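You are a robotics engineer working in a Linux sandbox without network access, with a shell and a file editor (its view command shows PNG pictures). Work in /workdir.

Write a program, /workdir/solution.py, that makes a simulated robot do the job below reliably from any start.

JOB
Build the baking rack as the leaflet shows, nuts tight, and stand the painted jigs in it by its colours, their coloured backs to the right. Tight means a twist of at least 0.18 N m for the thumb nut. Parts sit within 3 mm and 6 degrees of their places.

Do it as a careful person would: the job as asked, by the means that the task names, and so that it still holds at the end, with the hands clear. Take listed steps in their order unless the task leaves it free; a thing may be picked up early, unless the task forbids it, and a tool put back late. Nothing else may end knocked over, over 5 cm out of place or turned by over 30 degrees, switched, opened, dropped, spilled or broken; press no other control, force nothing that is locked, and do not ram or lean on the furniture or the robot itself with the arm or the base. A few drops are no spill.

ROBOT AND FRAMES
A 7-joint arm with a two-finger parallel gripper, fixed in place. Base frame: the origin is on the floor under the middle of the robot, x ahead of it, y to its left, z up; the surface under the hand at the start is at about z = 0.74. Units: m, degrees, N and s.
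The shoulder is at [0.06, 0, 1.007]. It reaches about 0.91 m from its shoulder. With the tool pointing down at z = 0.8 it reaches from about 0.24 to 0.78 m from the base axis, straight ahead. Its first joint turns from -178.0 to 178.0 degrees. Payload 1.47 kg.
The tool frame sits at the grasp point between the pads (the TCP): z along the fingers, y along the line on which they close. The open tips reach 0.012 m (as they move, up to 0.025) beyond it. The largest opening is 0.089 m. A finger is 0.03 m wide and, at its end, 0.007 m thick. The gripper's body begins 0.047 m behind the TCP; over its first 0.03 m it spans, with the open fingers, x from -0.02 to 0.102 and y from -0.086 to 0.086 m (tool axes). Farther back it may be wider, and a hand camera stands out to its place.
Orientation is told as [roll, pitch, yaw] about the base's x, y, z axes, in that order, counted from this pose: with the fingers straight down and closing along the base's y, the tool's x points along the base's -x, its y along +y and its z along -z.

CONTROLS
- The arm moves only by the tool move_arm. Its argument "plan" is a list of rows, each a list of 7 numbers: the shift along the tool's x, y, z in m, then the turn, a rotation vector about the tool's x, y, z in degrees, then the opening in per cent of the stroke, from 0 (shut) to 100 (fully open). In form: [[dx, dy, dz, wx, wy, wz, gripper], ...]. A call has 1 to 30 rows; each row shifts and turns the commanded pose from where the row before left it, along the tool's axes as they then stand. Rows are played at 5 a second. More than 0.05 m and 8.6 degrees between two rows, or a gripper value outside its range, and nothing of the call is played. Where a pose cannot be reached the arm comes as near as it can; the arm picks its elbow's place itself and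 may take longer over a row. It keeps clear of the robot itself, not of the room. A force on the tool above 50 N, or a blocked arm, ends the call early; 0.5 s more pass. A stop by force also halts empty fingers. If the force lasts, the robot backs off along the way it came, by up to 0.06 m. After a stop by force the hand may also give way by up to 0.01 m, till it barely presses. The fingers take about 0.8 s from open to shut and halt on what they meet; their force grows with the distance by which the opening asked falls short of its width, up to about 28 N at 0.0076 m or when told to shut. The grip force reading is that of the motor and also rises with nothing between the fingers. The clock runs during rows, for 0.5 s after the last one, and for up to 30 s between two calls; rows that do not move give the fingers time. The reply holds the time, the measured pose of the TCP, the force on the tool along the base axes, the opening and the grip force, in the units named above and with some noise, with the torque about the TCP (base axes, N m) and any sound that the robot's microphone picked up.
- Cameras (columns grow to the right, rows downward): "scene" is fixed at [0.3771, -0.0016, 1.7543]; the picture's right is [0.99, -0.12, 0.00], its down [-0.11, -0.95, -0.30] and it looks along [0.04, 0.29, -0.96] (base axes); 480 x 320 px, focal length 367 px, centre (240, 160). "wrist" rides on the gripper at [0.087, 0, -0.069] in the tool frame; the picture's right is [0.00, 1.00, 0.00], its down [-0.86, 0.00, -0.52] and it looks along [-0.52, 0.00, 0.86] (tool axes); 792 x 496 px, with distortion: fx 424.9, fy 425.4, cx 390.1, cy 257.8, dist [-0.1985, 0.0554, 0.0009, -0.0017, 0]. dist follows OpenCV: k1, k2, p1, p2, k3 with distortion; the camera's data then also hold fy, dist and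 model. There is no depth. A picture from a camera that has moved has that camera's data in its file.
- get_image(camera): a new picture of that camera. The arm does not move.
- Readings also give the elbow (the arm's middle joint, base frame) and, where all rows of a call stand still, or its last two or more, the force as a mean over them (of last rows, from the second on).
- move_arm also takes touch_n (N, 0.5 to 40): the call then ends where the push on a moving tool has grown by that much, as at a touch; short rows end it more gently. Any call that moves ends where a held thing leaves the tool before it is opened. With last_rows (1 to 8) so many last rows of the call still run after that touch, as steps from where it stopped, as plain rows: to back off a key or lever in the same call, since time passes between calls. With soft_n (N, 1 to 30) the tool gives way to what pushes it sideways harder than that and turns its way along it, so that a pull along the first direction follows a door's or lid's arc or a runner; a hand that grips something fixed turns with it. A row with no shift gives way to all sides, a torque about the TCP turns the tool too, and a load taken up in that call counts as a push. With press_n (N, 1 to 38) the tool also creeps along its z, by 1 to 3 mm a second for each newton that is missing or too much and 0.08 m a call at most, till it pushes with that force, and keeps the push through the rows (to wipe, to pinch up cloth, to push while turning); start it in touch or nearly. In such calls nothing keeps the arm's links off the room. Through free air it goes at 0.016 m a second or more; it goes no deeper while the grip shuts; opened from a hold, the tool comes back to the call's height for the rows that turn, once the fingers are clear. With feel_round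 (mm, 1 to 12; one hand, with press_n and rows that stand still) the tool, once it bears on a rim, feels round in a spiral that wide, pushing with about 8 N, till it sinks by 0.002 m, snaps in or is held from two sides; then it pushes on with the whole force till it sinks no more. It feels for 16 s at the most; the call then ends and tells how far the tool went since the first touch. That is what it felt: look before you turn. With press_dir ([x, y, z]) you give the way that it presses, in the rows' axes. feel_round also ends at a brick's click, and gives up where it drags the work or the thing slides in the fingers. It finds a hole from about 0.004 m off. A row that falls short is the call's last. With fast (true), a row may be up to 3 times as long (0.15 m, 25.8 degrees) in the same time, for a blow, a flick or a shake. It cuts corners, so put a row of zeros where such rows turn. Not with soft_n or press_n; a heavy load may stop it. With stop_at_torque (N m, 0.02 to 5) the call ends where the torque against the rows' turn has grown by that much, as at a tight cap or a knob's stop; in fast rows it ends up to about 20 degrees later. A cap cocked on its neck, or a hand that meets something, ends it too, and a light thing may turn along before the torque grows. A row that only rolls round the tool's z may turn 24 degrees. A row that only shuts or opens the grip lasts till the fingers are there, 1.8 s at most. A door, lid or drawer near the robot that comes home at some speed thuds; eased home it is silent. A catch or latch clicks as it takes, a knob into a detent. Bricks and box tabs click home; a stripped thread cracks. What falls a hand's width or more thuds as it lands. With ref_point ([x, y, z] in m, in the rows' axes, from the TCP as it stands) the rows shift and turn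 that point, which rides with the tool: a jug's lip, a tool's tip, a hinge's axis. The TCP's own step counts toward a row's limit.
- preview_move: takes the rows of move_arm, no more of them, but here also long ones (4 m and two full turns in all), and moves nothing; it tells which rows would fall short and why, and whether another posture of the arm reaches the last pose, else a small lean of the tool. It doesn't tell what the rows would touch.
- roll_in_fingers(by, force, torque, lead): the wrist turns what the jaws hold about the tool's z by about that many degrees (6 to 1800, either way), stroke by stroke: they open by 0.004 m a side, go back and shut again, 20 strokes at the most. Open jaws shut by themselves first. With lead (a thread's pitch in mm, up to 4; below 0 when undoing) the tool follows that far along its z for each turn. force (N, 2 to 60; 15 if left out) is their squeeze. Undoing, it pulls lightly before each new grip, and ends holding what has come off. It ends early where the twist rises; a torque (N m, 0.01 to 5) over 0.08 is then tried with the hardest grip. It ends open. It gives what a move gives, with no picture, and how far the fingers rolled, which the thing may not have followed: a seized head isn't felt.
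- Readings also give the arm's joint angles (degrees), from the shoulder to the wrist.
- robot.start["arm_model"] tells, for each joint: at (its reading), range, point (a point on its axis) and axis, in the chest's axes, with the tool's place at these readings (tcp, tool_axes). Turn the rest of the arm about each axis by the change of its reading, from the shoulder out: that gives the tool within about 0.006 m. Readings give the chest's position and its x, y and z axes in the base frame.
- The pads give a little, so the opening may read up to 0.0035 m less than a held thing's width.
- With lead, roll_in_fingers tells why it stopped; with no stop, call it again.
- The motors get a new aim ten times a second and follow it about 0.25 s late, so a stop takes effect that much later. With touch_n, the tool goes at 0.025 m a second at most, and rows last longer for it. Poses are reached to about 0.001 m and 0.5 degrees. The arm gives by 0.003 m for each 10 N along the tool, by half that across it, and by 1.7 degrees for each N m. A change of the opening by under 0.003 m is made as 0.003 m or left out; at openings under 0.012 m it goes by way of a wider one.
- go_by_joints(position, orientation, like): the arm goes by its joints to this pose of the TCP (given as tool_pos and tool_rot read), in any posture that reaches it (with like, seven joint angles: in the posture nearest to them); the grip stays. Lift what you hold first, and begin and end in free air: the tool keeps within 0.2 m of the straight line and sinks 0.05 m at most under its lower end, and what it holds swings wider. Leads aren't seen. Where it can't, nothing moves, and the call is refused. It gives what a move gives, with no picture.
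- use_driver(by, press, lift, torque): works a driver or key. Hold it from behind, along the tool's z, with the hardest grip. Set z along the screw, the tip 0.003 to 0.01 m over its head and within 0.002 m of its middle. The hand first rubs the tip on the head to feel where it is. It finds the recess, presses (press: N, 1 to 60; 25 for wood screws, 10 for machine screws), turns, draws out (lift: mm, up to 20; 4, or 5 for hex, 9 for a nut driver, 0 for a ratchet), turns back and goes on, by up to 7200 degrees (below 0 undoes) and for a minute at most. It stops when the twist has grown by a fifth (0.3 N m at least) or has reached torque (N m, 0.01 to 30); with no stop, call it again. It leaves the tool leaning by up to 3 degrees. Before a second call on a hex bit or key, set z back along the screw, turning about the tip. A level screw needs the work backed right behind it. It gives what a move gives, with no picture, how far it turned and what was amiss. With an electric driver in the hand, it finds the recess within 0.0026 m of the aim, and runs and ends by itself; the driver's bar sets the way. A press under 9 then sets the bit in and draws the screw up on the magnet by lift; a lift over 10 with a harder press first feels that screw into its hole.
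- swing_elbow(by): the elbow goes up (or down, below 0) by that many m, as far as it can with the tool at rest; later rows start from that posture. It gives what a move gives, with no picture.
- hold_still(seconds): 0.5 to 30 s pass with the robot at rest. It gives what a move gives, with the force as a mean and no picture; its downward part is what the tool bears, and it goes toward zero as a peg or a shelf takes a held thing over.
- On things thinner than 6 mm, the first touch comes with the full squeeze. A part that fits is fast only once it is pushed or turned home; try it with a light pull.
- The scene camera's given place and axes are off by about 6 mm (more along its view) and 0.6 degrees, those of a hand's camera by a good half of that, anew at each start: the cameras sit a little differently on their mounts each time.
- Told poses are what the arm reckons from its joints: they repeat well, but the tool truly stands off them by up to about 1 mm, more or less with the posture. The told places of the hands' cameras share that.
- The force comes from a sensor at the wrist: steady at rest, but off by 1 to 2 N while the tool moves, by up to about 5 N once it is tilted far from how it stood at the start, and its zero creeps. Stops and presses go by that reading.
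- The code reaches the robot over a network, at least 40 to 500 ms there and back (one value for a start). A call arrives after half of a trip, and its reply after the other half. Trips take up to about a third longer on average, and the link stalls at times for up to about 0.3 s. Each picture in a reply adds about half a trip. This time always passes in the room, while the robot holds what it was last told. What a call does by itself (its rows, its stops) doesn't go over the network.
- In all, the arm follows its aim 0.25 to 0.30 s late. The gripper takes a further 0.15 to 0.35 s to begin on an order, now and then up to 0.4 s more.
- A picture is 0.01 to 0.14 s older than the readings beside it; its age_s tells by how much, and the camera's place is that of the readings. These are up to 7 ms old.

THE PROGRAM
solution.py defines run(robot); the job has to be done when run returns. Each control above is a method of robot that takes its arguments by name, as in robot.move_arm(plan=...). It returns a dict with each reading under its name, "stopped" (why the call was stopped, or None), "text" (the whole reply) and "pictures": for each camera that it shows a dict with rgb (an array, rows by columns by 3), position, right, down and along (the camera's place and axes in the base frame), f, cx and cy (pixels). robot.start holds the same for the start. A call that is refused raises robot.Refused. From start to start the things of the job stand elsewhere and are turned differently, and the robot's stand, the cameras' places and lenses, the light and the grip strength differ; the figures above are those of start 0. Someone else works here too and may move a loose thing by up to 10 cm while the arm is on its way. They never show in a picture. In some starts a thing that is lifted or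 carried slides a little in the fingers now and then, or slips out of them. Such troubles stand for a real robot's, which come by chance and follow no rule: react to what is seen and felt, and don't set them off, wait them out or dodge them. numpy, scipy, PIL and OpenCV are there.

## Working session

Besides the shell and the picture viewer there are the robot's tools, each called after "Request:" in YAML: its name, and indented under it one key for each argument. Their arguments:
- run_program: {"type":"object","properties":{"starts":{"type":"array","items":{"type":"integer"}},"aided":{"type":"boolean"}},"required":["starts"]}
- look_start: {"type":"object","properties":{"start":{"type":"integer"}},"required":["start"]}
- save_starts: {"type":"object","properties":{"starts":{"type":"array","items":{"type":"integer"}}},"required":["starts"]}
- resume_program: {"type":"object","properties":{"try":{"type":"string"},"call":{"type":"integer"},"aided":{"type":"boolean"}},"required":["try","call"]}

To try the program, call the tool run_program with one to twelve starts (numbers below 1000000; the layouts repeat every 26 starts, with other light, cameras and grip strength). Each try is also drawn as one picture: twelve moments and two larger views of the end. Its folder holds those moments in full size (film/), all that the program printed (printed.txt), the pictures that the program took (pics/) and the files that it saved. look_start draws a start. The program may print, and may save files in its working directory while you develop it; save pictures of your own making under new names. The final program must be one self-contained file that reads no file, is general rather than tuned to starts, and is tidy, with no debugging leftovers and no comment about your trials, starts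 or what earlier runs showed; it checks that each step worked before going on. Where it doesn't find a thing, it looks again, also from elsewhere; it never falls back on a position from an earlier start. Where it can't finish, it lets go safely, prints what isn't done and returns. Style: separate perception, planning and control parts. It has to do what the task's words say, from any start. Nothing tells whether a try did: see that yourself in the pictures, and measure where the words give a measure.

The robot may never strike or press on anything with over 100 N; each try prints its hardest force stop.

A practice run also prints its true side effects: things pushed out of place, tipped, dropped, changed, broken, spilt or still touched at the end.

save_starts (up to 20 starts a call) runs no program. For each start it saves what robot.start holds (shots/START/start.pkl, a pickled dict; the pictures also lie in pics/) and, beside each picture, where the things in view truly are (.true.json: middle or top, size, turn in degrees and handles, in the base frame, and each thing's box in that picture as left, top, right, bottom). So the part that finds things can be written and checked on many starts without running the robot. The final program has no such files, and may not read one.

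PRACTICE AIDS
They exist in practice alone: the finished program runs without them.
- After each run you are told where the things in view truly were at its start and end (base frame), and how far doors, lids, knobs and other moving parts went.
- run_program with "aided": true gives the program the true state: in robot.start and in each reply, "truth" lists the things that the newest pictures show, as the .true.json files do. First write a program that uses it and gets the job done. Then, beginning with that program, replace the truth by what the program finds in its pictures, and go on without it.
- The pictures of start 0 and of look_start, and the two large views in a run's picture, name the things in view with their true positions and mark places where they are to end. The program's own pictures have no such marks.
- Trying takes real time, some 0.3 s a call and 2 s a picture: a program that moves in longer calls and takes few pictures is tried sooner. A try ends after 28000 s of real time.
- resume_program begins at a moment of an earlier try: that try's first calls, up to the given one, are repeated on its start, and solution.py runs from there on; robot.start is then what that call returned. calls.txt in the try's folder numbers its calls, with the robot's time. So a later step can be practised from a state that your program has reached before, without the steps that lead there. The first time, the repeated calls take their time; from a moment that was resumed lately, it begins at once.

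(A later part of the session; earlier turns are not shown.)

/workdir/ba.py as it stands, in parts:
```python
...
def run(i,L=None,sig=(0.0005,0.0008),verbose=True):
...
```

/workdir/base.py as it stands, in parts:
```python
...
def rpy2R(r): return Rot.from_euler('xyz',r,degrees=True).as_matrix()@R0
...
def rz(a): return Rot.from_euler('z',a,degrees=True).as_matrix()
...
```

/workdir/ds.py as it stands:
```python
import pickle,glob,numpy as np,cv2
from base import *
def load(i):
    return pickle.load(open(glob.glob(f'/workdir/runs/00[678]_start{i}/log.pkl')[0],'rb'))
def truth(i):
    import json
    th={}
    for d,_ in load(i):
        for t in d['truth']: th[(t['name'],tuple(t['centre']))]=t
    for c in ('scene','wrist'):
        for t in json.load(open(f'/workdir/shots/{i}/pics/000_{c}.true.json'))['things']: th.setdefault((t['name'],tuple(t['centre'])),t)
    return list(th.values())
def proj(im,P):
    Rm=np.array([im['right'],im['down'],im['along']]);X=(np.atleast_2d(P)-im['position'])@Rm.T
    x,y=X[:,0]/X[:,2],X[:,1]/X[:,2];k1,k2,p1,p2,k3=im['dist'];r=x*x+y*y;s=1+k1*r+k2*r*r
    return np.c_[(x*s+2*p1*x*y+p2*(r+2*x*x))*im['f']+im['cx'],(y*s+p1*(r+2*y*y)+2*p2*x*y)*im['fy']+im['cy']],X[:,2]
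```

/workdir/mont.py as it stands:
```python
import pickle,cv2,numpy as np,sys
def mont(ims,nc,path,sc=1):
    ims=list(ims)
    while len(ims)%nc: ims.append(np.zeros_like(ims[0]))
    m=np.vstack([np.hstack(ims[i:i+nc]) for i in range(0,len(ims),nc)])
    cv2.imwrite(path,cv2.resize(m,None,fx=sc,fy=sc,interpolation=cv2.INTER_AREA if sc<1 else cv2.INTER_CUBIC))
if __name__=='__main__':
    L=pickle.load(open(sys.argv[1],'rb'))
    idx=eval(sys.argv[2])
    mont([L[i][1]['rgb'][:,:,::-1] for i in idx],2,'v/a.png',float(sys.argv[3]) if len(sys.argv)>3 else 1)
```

Request:
run_program:
  starts: [19]

```text
start 19: the program ran to its end; ended at 110 s after 94 calls; force stops 0; side effects: none; picture: runs/009_start19/film.png
truly, at the start (base frame, m): baking stand middle [0.619, 0.372, 0.779], turned -42.0 degrees; slotted bar middle [0.424, 0.194, 0.754], turned 146.0 degrees; short spacer middle [0.815, 0.177, 0.752], turned -48.0 degrees; short spacer middle [0.699, 0.226, 0.764], turned 103.0 degrees; slotted bar middle [0.49, 0.247, 0.754], turned -42.0 degrees; long spacer middle [0.772, 0.302, 0.747], turned -47.0 degrees; long spacer middle [0.563, 0.095, 0.747], turned 136.0 degrees; blue bait fish jig middle [0.442, 0.486, 0.785], turned -45.0 degrees; bronze bait fish jig middle [0.347, 0.453, 0.784], turned -45.0 degrees; pink bait fish jig middle [0.518, 0.544, 0.745], turned -172.0 degrees; bronze bait fish jig middle [0.337, 0.515, 0.745], turned 158.0 degrees; blue bait fish jig middle [0.383, 0.364, 0.745], turned 134.0 degrees; bronze bait fish jig middle [0.489, 0.622, 0.745], turned 130.0 degrees; green bait fish jig middle [0.472, 0.427, 0.745], turned 18.0 degrees; pink bait fish jig middle [0.208, 0.365, 0.743], turned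 -51.0 degrees; green bait fish jig middle [0.411, 0.517, 0.785], turned -45.0 degrees
truly, at the end (base frame, m): baking stand middle [0.619, 0.372, 0.779], turned -42.0 degrees; slotted bar middle [0.424, 0.194, 0.754], turned 146.0 degrees; short spacer middle [0.699, 0.226, 0.764], turned 103.0 degrees; slotted bar middle [0.49, 0.247, 0.754], turned -42.0 degrees; long spacer middle [0.772, 0.302, 0.747], turned -47.0 degrees; long spacer middle [0.563, 0.095, 0.747], turned 136.0 degrees; blue bait fish jig middle [0.442, 0.486, 0.785], turned -45.0 degrees; bronze bait fish jig middle [0.347, 0.453, 0.784], turned -45.0 degrees; pink bait fish jig middle [0.518, 0.544, 0.745], turned -172.0 degrees; bronze bait fish jig middle [0.337, 0.515, 0.745], turned 158.0 degrees; blue bait fish jig middle [0.383, 0.364, 0.745], turned 134.0 degrees; bronze bait fish jig middle [0.489, 0.622, 0.745], turned 130.0 degrees; green bait fish jig middle [0.472, 0.427, 0.745], turned 18.0 degrees; pink bait fish jig middle [0.208, 0.365, 0.743], turned -51.0 degrees; green bait fish jig middle [0.411, 0.517, 0.785], turned -45.0 degrees; bronze bait fish jig middle [0.377, 0.42, 0.785], turned -45.0 degrees
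refused it found no way there; nothing moved
refused it found no way there; nothing moved
6
100 0.0888 0.0
80 0.0707 0.1
60 0.0529 0.1
45 0.04 0.0
30 0.0266 0.1
20 0.0181 0.1
10 0.0096 0.1
0 0.0 19.5
0 0 [0.6002, 0.355, 0.7726] [0.1, 0.1, -0.2] 0.0
20 0 [0.6, 0.3548, 0.7737] [0.0, -0.2, 0.1] 0.0181
45 0 [0.6005, 0.3552, 0.7724] [-0.3, -0.2, 0.0] 0.04
100 0 [0.5995, 0.3543, 0.7603] [-0.6, 0.1, 0.0] 0.0888
20 15 [0.6007, 0.3545, 0.7764] [-0.1, 0.3, 0.2] 0.0181
20 30 [0.6005, 0.3551, 0.7774] [-0.3, 0.2, -0.1] 0.0181
20 45 [0.5997, 0.3546, 0.7767] [-0.3, 0.5, 0.4] 0.0181
20 60 [0.6001, 0.3546, 0.7739] [-0.4, 0.5, 1.0] 0.0181
20 -15 [0.6002, 0.3553, 0.7766] [-0.4, -0.2, 0.2] 0.0181
```

```bash
cd /workdir; python3 -c "
from ds import *
from mont import mont
L=pickle.load(open('runs/009_start19/log.pkl','rb'))
ims=[]
for d,im in L[:6]:
    im=dict(im);im['dist']=[0]*5;im['fy']=im['f'];a=cv2.resize(im['rgb'][:,:,::-1],None,fx=1.6,fy=1.6,interpolation=cv2.INTER_CUBIC)
    R=rpy2R(d['tool_rot']);p=np.array(d['tool_pos'])
    print(d['width'],R.T@(np.array(im['position'])-p))
    for x in np.arange(-.1,.11,.05):
      for z in np.arange(-.3,.06,.05):
        q=[x,0,z] if abs(R[:,0]@im['along'])<.5 else [0,x,z]
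        uv=(proj(im,p+R@q)[0][0]+.5)*1.6;cv2.circle(a,tuple(uv.astype(int)),2,(0,0,255) if abs(x)+abs(z)>1e-6 else (0,255,0),-1)
    ims.append(a)
mont(ims,2,'v/a.png')
mont([cv2.resize(L[i][1]['rgb'][270:,60:730,::-1],None,fx=1.18,fy=1.18) for i in (6,8,9,10,11,13)],2,'v/b.png')
"
```

```text
0.0888 [-0.00195322 -0.49977734 -0.13960164]
0.0185 [-0.00195322 -0.49977734 -0.13960164]
0.0888 [-5.00463890e-01  4.67337253e-04 -1.39057889e-01]
0.0181 [-5.00463890e-01  4.67337253e-04 -1.39057889e-01]
0.0888 [ 0.50033125 -0.00248964 -0.13948956]
0.0181 [ 0.50033125 -0.00248964 -0.13948956]
```

View /workdir/v/a.png

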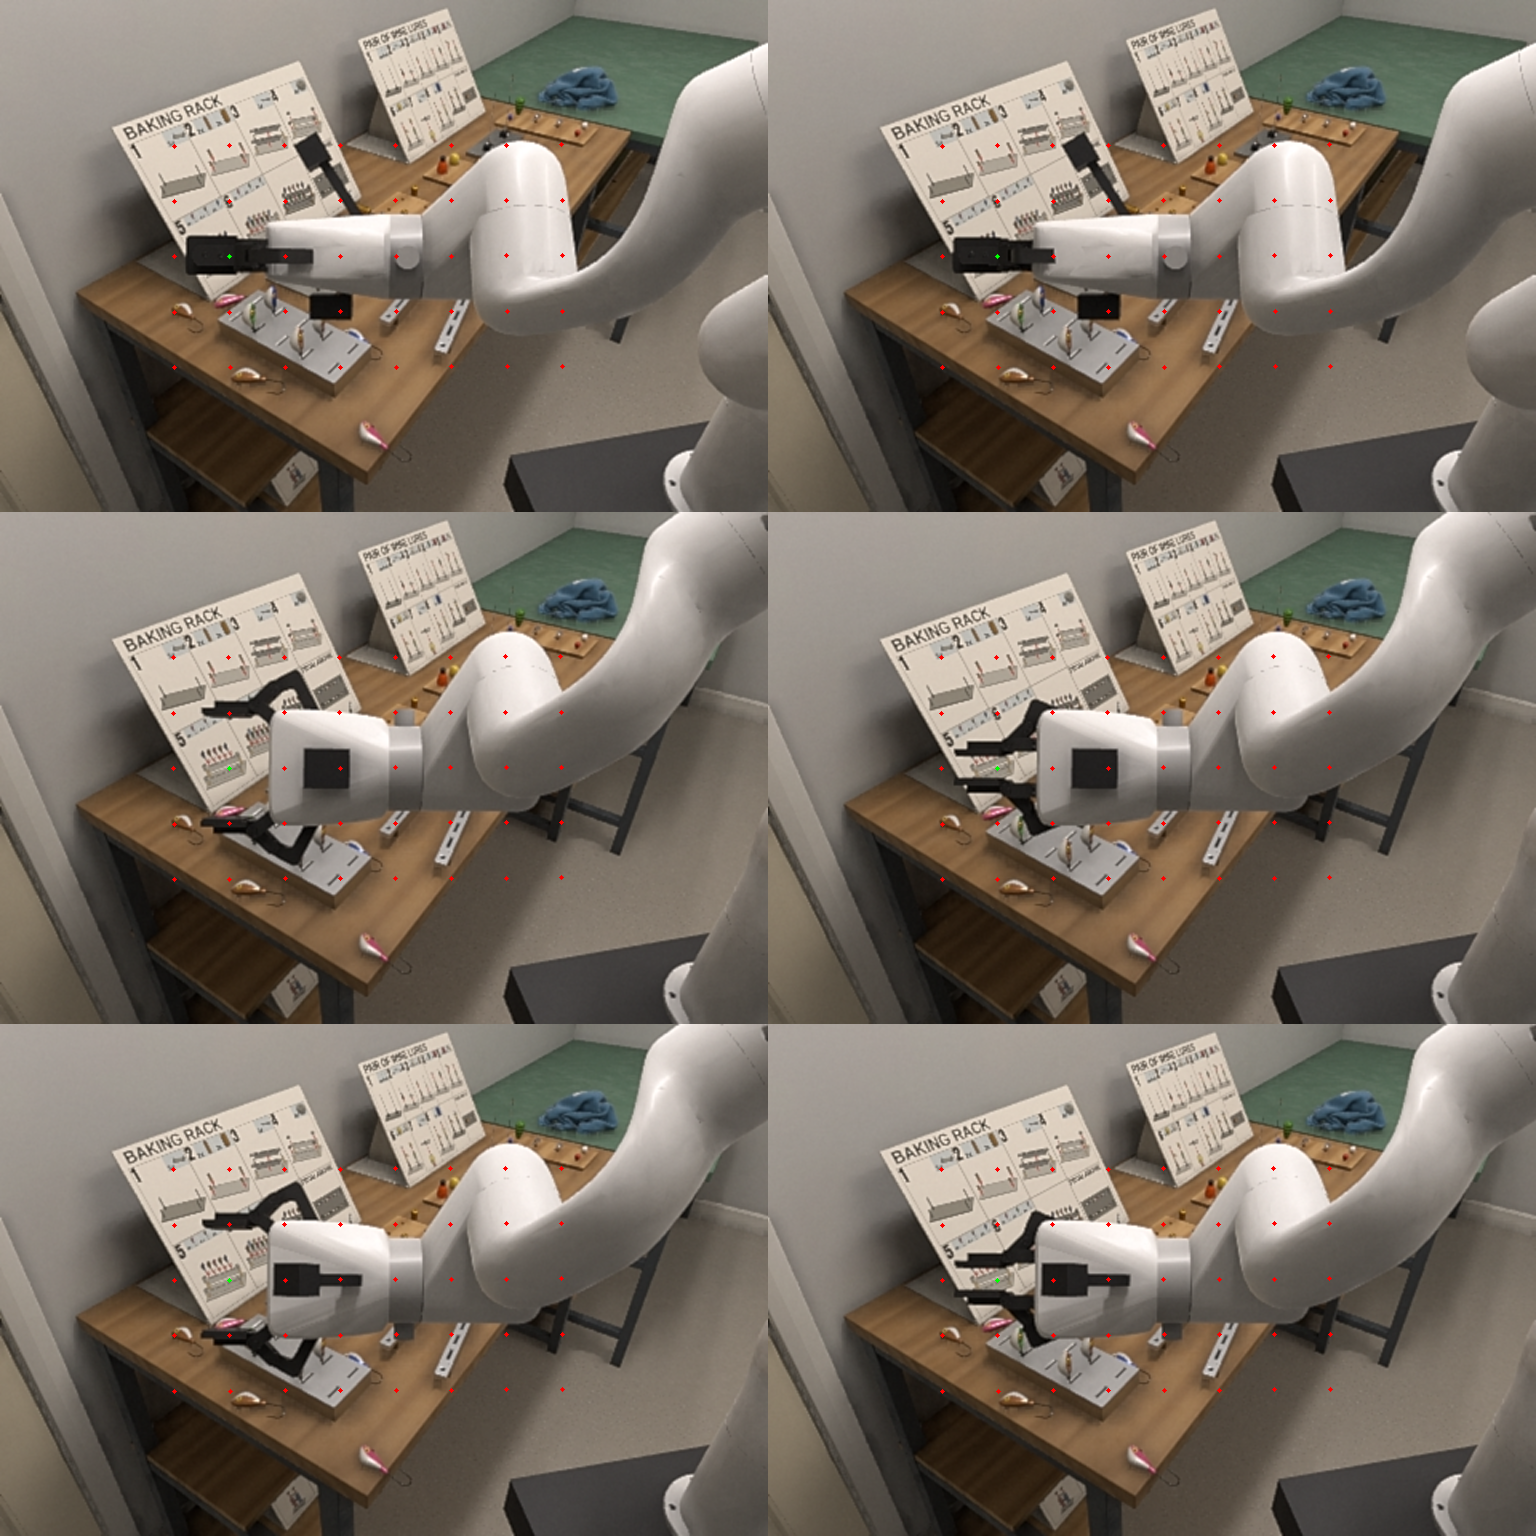

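View /workdir/v/b.png

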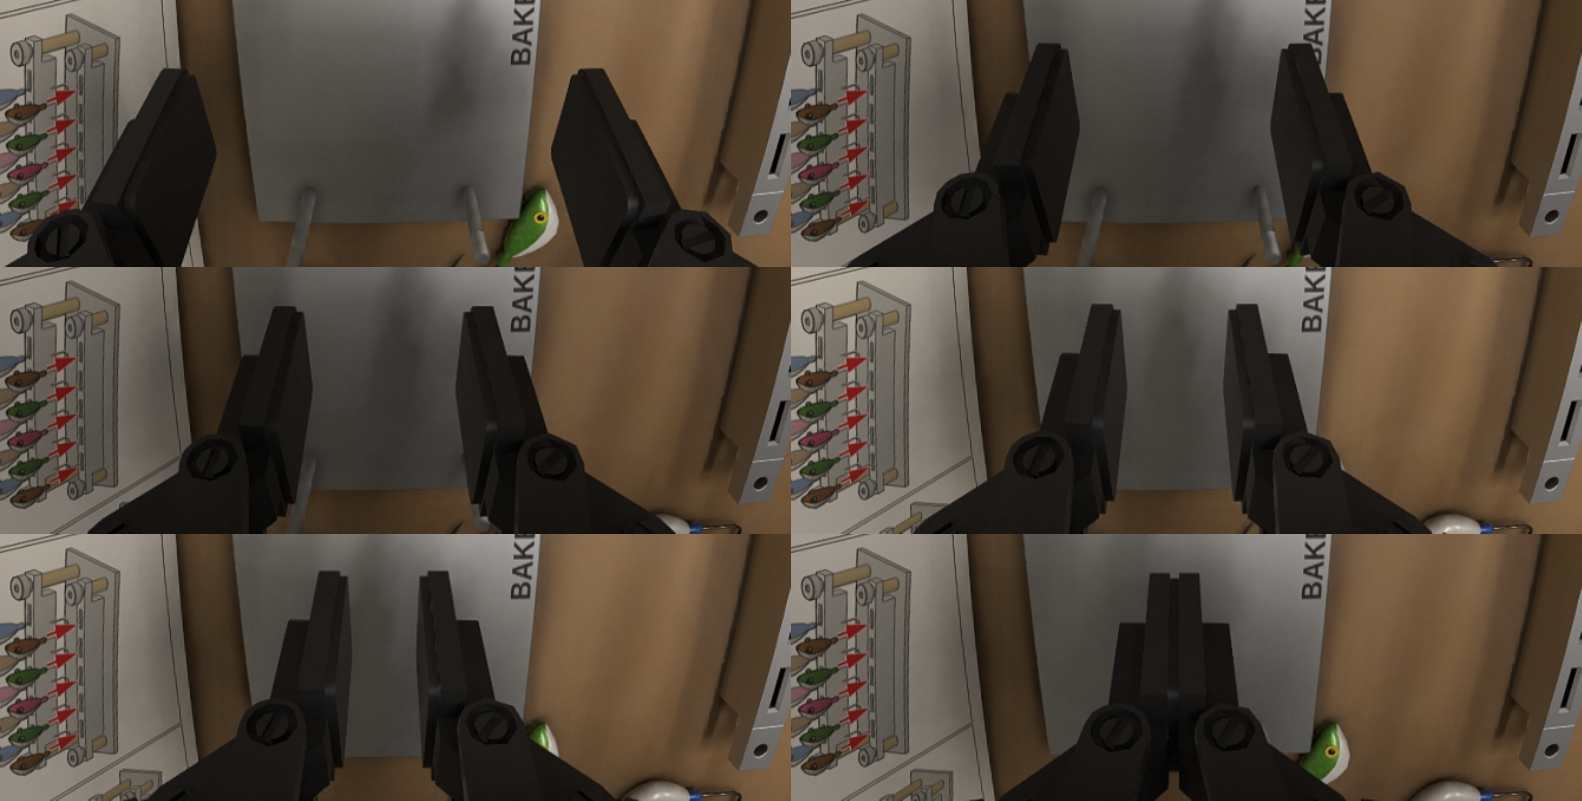

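```bash
cd /workdir
cat >> ds.py <<'E'
import os
BA=pickle.load(open('/workdir/ba.pkl','rb')) if os.path.exists('/workdir/ba.pkl') else {}
def views(i):
    L=load(i);he,R,p,X=BA[i];out=[]
    for k,(d,im) in enumerate(L):
        im=dict(im);im['position']=p[k];im['right'],im['down'],im['along']=R[k].T;im['reading']=d;out.append(im)
    return out
def ortho(im,o,ex,ey,x0,x1,y0,y1,s=5,grid=10):
    xs=np.arange(x0,x1,1/s);ys=np.arange(y1,y0,-1/s);X,Y=np.meshgrid(xs,ys)
    P=o+(X.reshape(-1,1)*ex+Y.reshape(-1,1)*ey)*1e-3;uv,_=proj(im,P);uv=uv.reshape(*X.shape,2).astype('f4')
    a=cv2.remap(np.ascontiguousarray(im['rgb'][:,:,::-1]),uv[...,0],uv[...,1],cv2.INTER_CUBIC)
    if grid:
        for x in range(int(np.ceil(x0/grid))*grid,int(x1),grid):
            for y in range(int(np.ceil(y0/grid))*grid,int(y1)+1,grid):
                cv2.circle(a,(int((x-x0)*s),int((y1-y)*s)),1,(0,0,255) if x and y else (0,255,0),-1)
    return a
E
python3 -c "
from ds import *
import ba
L=pickle.load(open('runs/004_start0/log.pkl','rb'))+load(0)
BA[100]=ba.run(100,L);pickle.dump(BA,open('ba.pkl','wb'))
import os;os.makedirs('runs/006_start100',exist_ok=True);pickle.dump(L,open('runs/006_start100/log.pkl','wb'))
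V=views(100);z=np.array([0,0,1.])
u=rz(-45)@[1,0,0];v=rz(45)@[1,0,0]
a=ortho(V[7],np.array([.276,.224,.745]),rz(92)@[1,0,0],rz(182)@[1,0,0],-50,50,-25,25,8,5)
b=ortho(V[1],np.array([.482,.463,.745]),rz(-52)@[1,0,0],rz(38)@[1,0,0],-50,50,-25,25,8,5)
c=ortho(V[6],np.array([.306,.35,.784]),u,z,-25,25,-25,45,8,5)
d=ortho(V[8],np.array([.429,.21,.754]),rz(-40)@[1,0,0],z,60,160,-25,45,8,5)
e=ortho(V[15],np.array([.339,.382,.81]),u,v,-25,25,-35,35,8,5)
f=ortho(V[5],np.array([.429,.21,.768]),rz(-40)@[1,0,0],rz(50)@[1,0,0],-130,130,-15,15,6.15,5)
g=ortho(V[5],np.array([.429,.21,.754])-rz(50)@[.009,0,0],rz(-40)@[1,0,0],z,-130,130,-20,20,6.15,5)
cv2.imwrite('v/a.png',np.vstack([np.hstack([a,b]),np.hstack([c,d,e]),cv2.resize(f,(1600,f.shape[0])),cv2.resize(g,(1600,g.shape[0]))]))
"
```

```text
100 4005 inl 0.81 he [-2.04  0.81  4.27] [ 0.3  -0.17 -0.06] sd [0.13 0.29 0.55] dv [0.2 0.2 0.2] [0.012 0.014 0.017]
```

View /workdir/v/a.png

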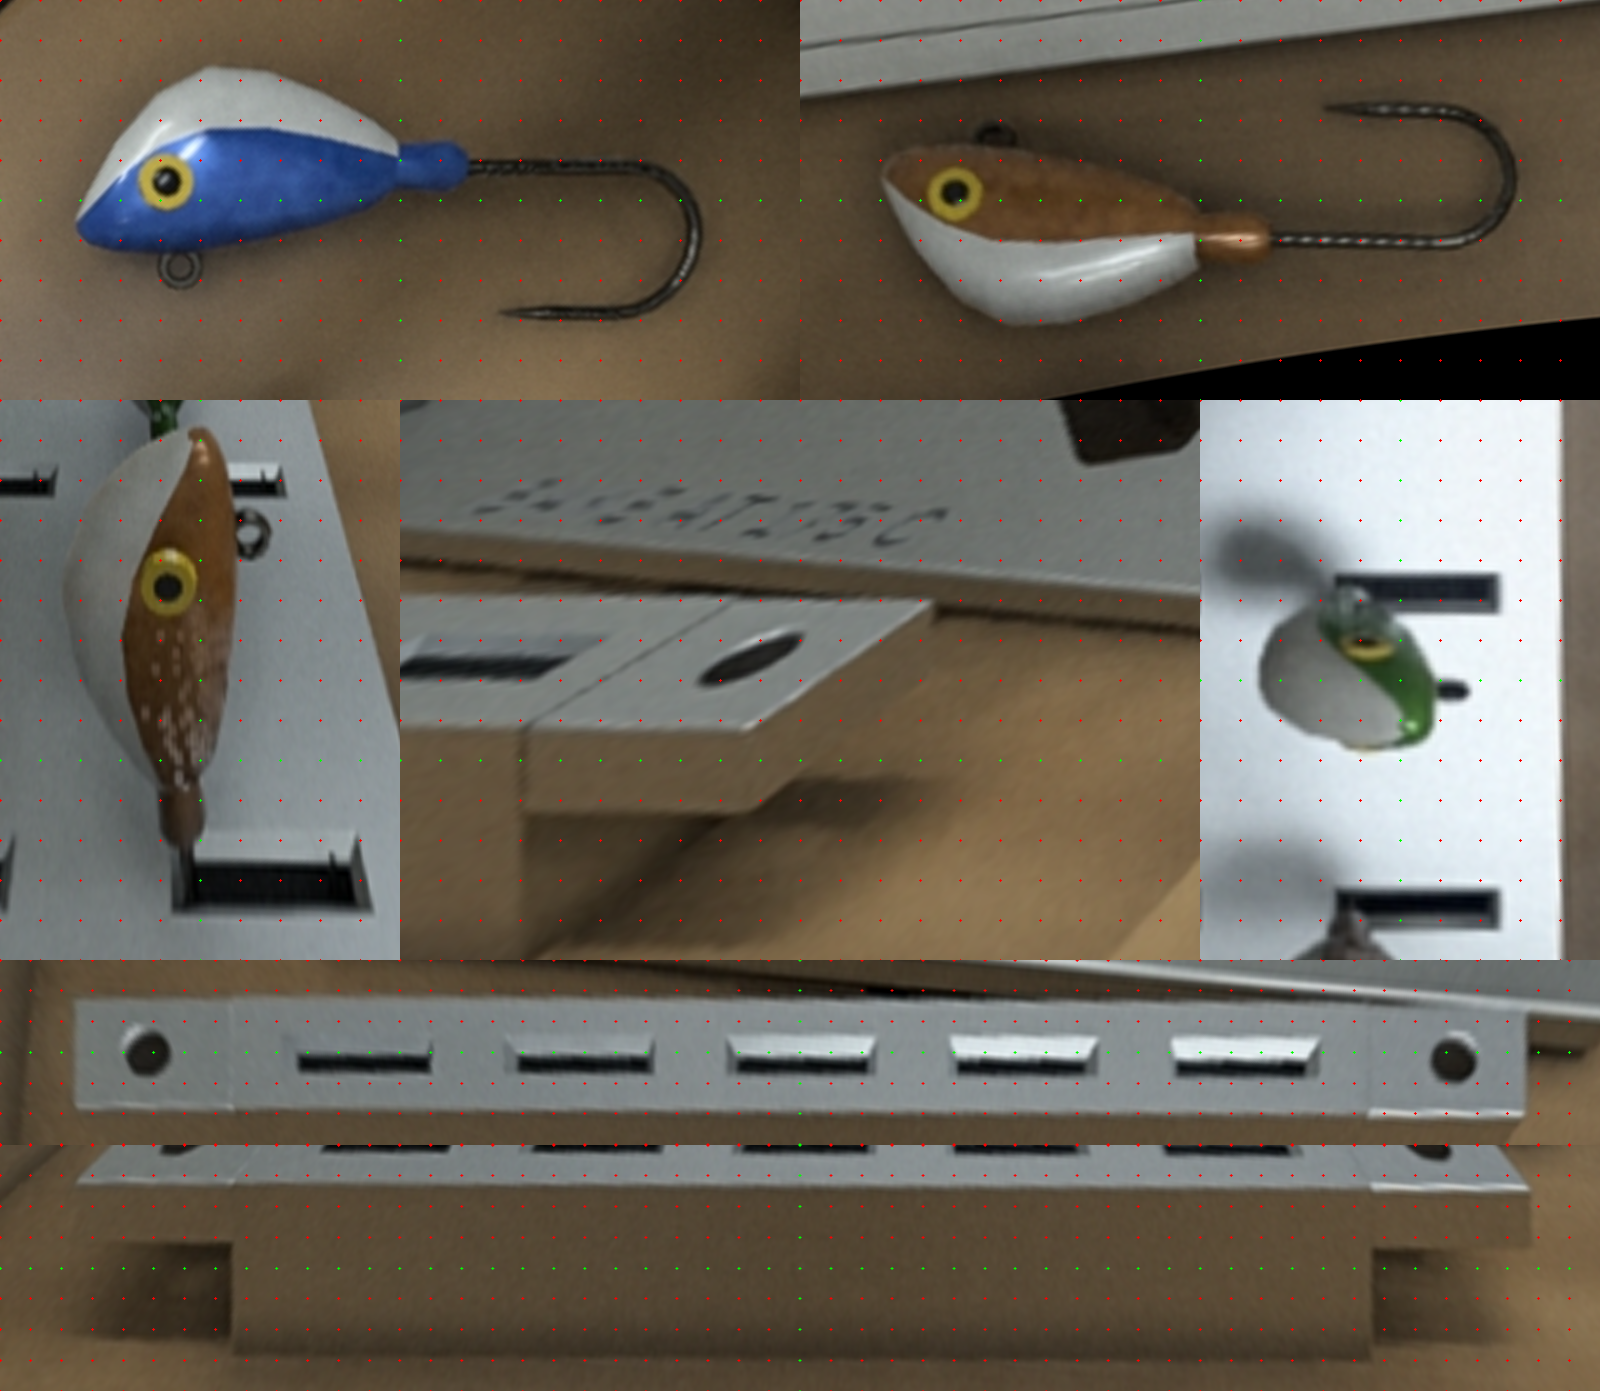

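```bash
cd /workdir
python3 -c "
from ds import *
V=views(100);z=np.array([0,0,1.])
u=rz(-45)@[1,0,0];v=rz(45)@[1,0,0];c=np.array([.522,.269,.74])
a=np.hstack([ortho(V[15],c,u,v,-360,40,-160,200,2,50),ortho(V[11],c,u,v,150,550,-160,200,2,50)])
b=np.hstack([ortho(V[14],c,u,v,-360,40,-300,-140,2,50),ortho(V[12],c,u,v,150,550,-300,-140,2,50)])
X=BA[100][3]-c;Y=np.c_[X@u,X@v,X[:,2]];m=(Y[:,1]>.12)&(Y[:,2]>.02)&(abs(Y[:,0])<.2)&(Y[:,2]<.25)
A=np.c_[np.ones(m.sum()),Y[m,0],Y[m,2]];w=np.ones(m.sum())
for i in range(20):
    k=np.linalg.lstsq(A*w[:,None],Y[m,1]*w,rcond=None)[0];w=1/(1+((A@k-Y[m,1])/.001)**2)
print(k,np.degrees(np.arctan(k[2])))
up=v*k[2]+z;up/=np.linalg.norm(up)
l=ortho(V[0],c+v*k[0],u,up,-260,260,-20,330,1.4,50)
s=ortho(V[9],c+u*.106,v,z,-70,70,-5,93,5,5)
row=np.hstack([l[:490,:728],s[:490]]);row=np.pad(row,((0,0),(0,1600-row.shape[1]),(0,0)))
cv2.imwrite('v/a.png',np.vstack([a,b,row]))
"
```

```text
[0.1243355  0.00073071 0.57836494] 30.043583034488087
```

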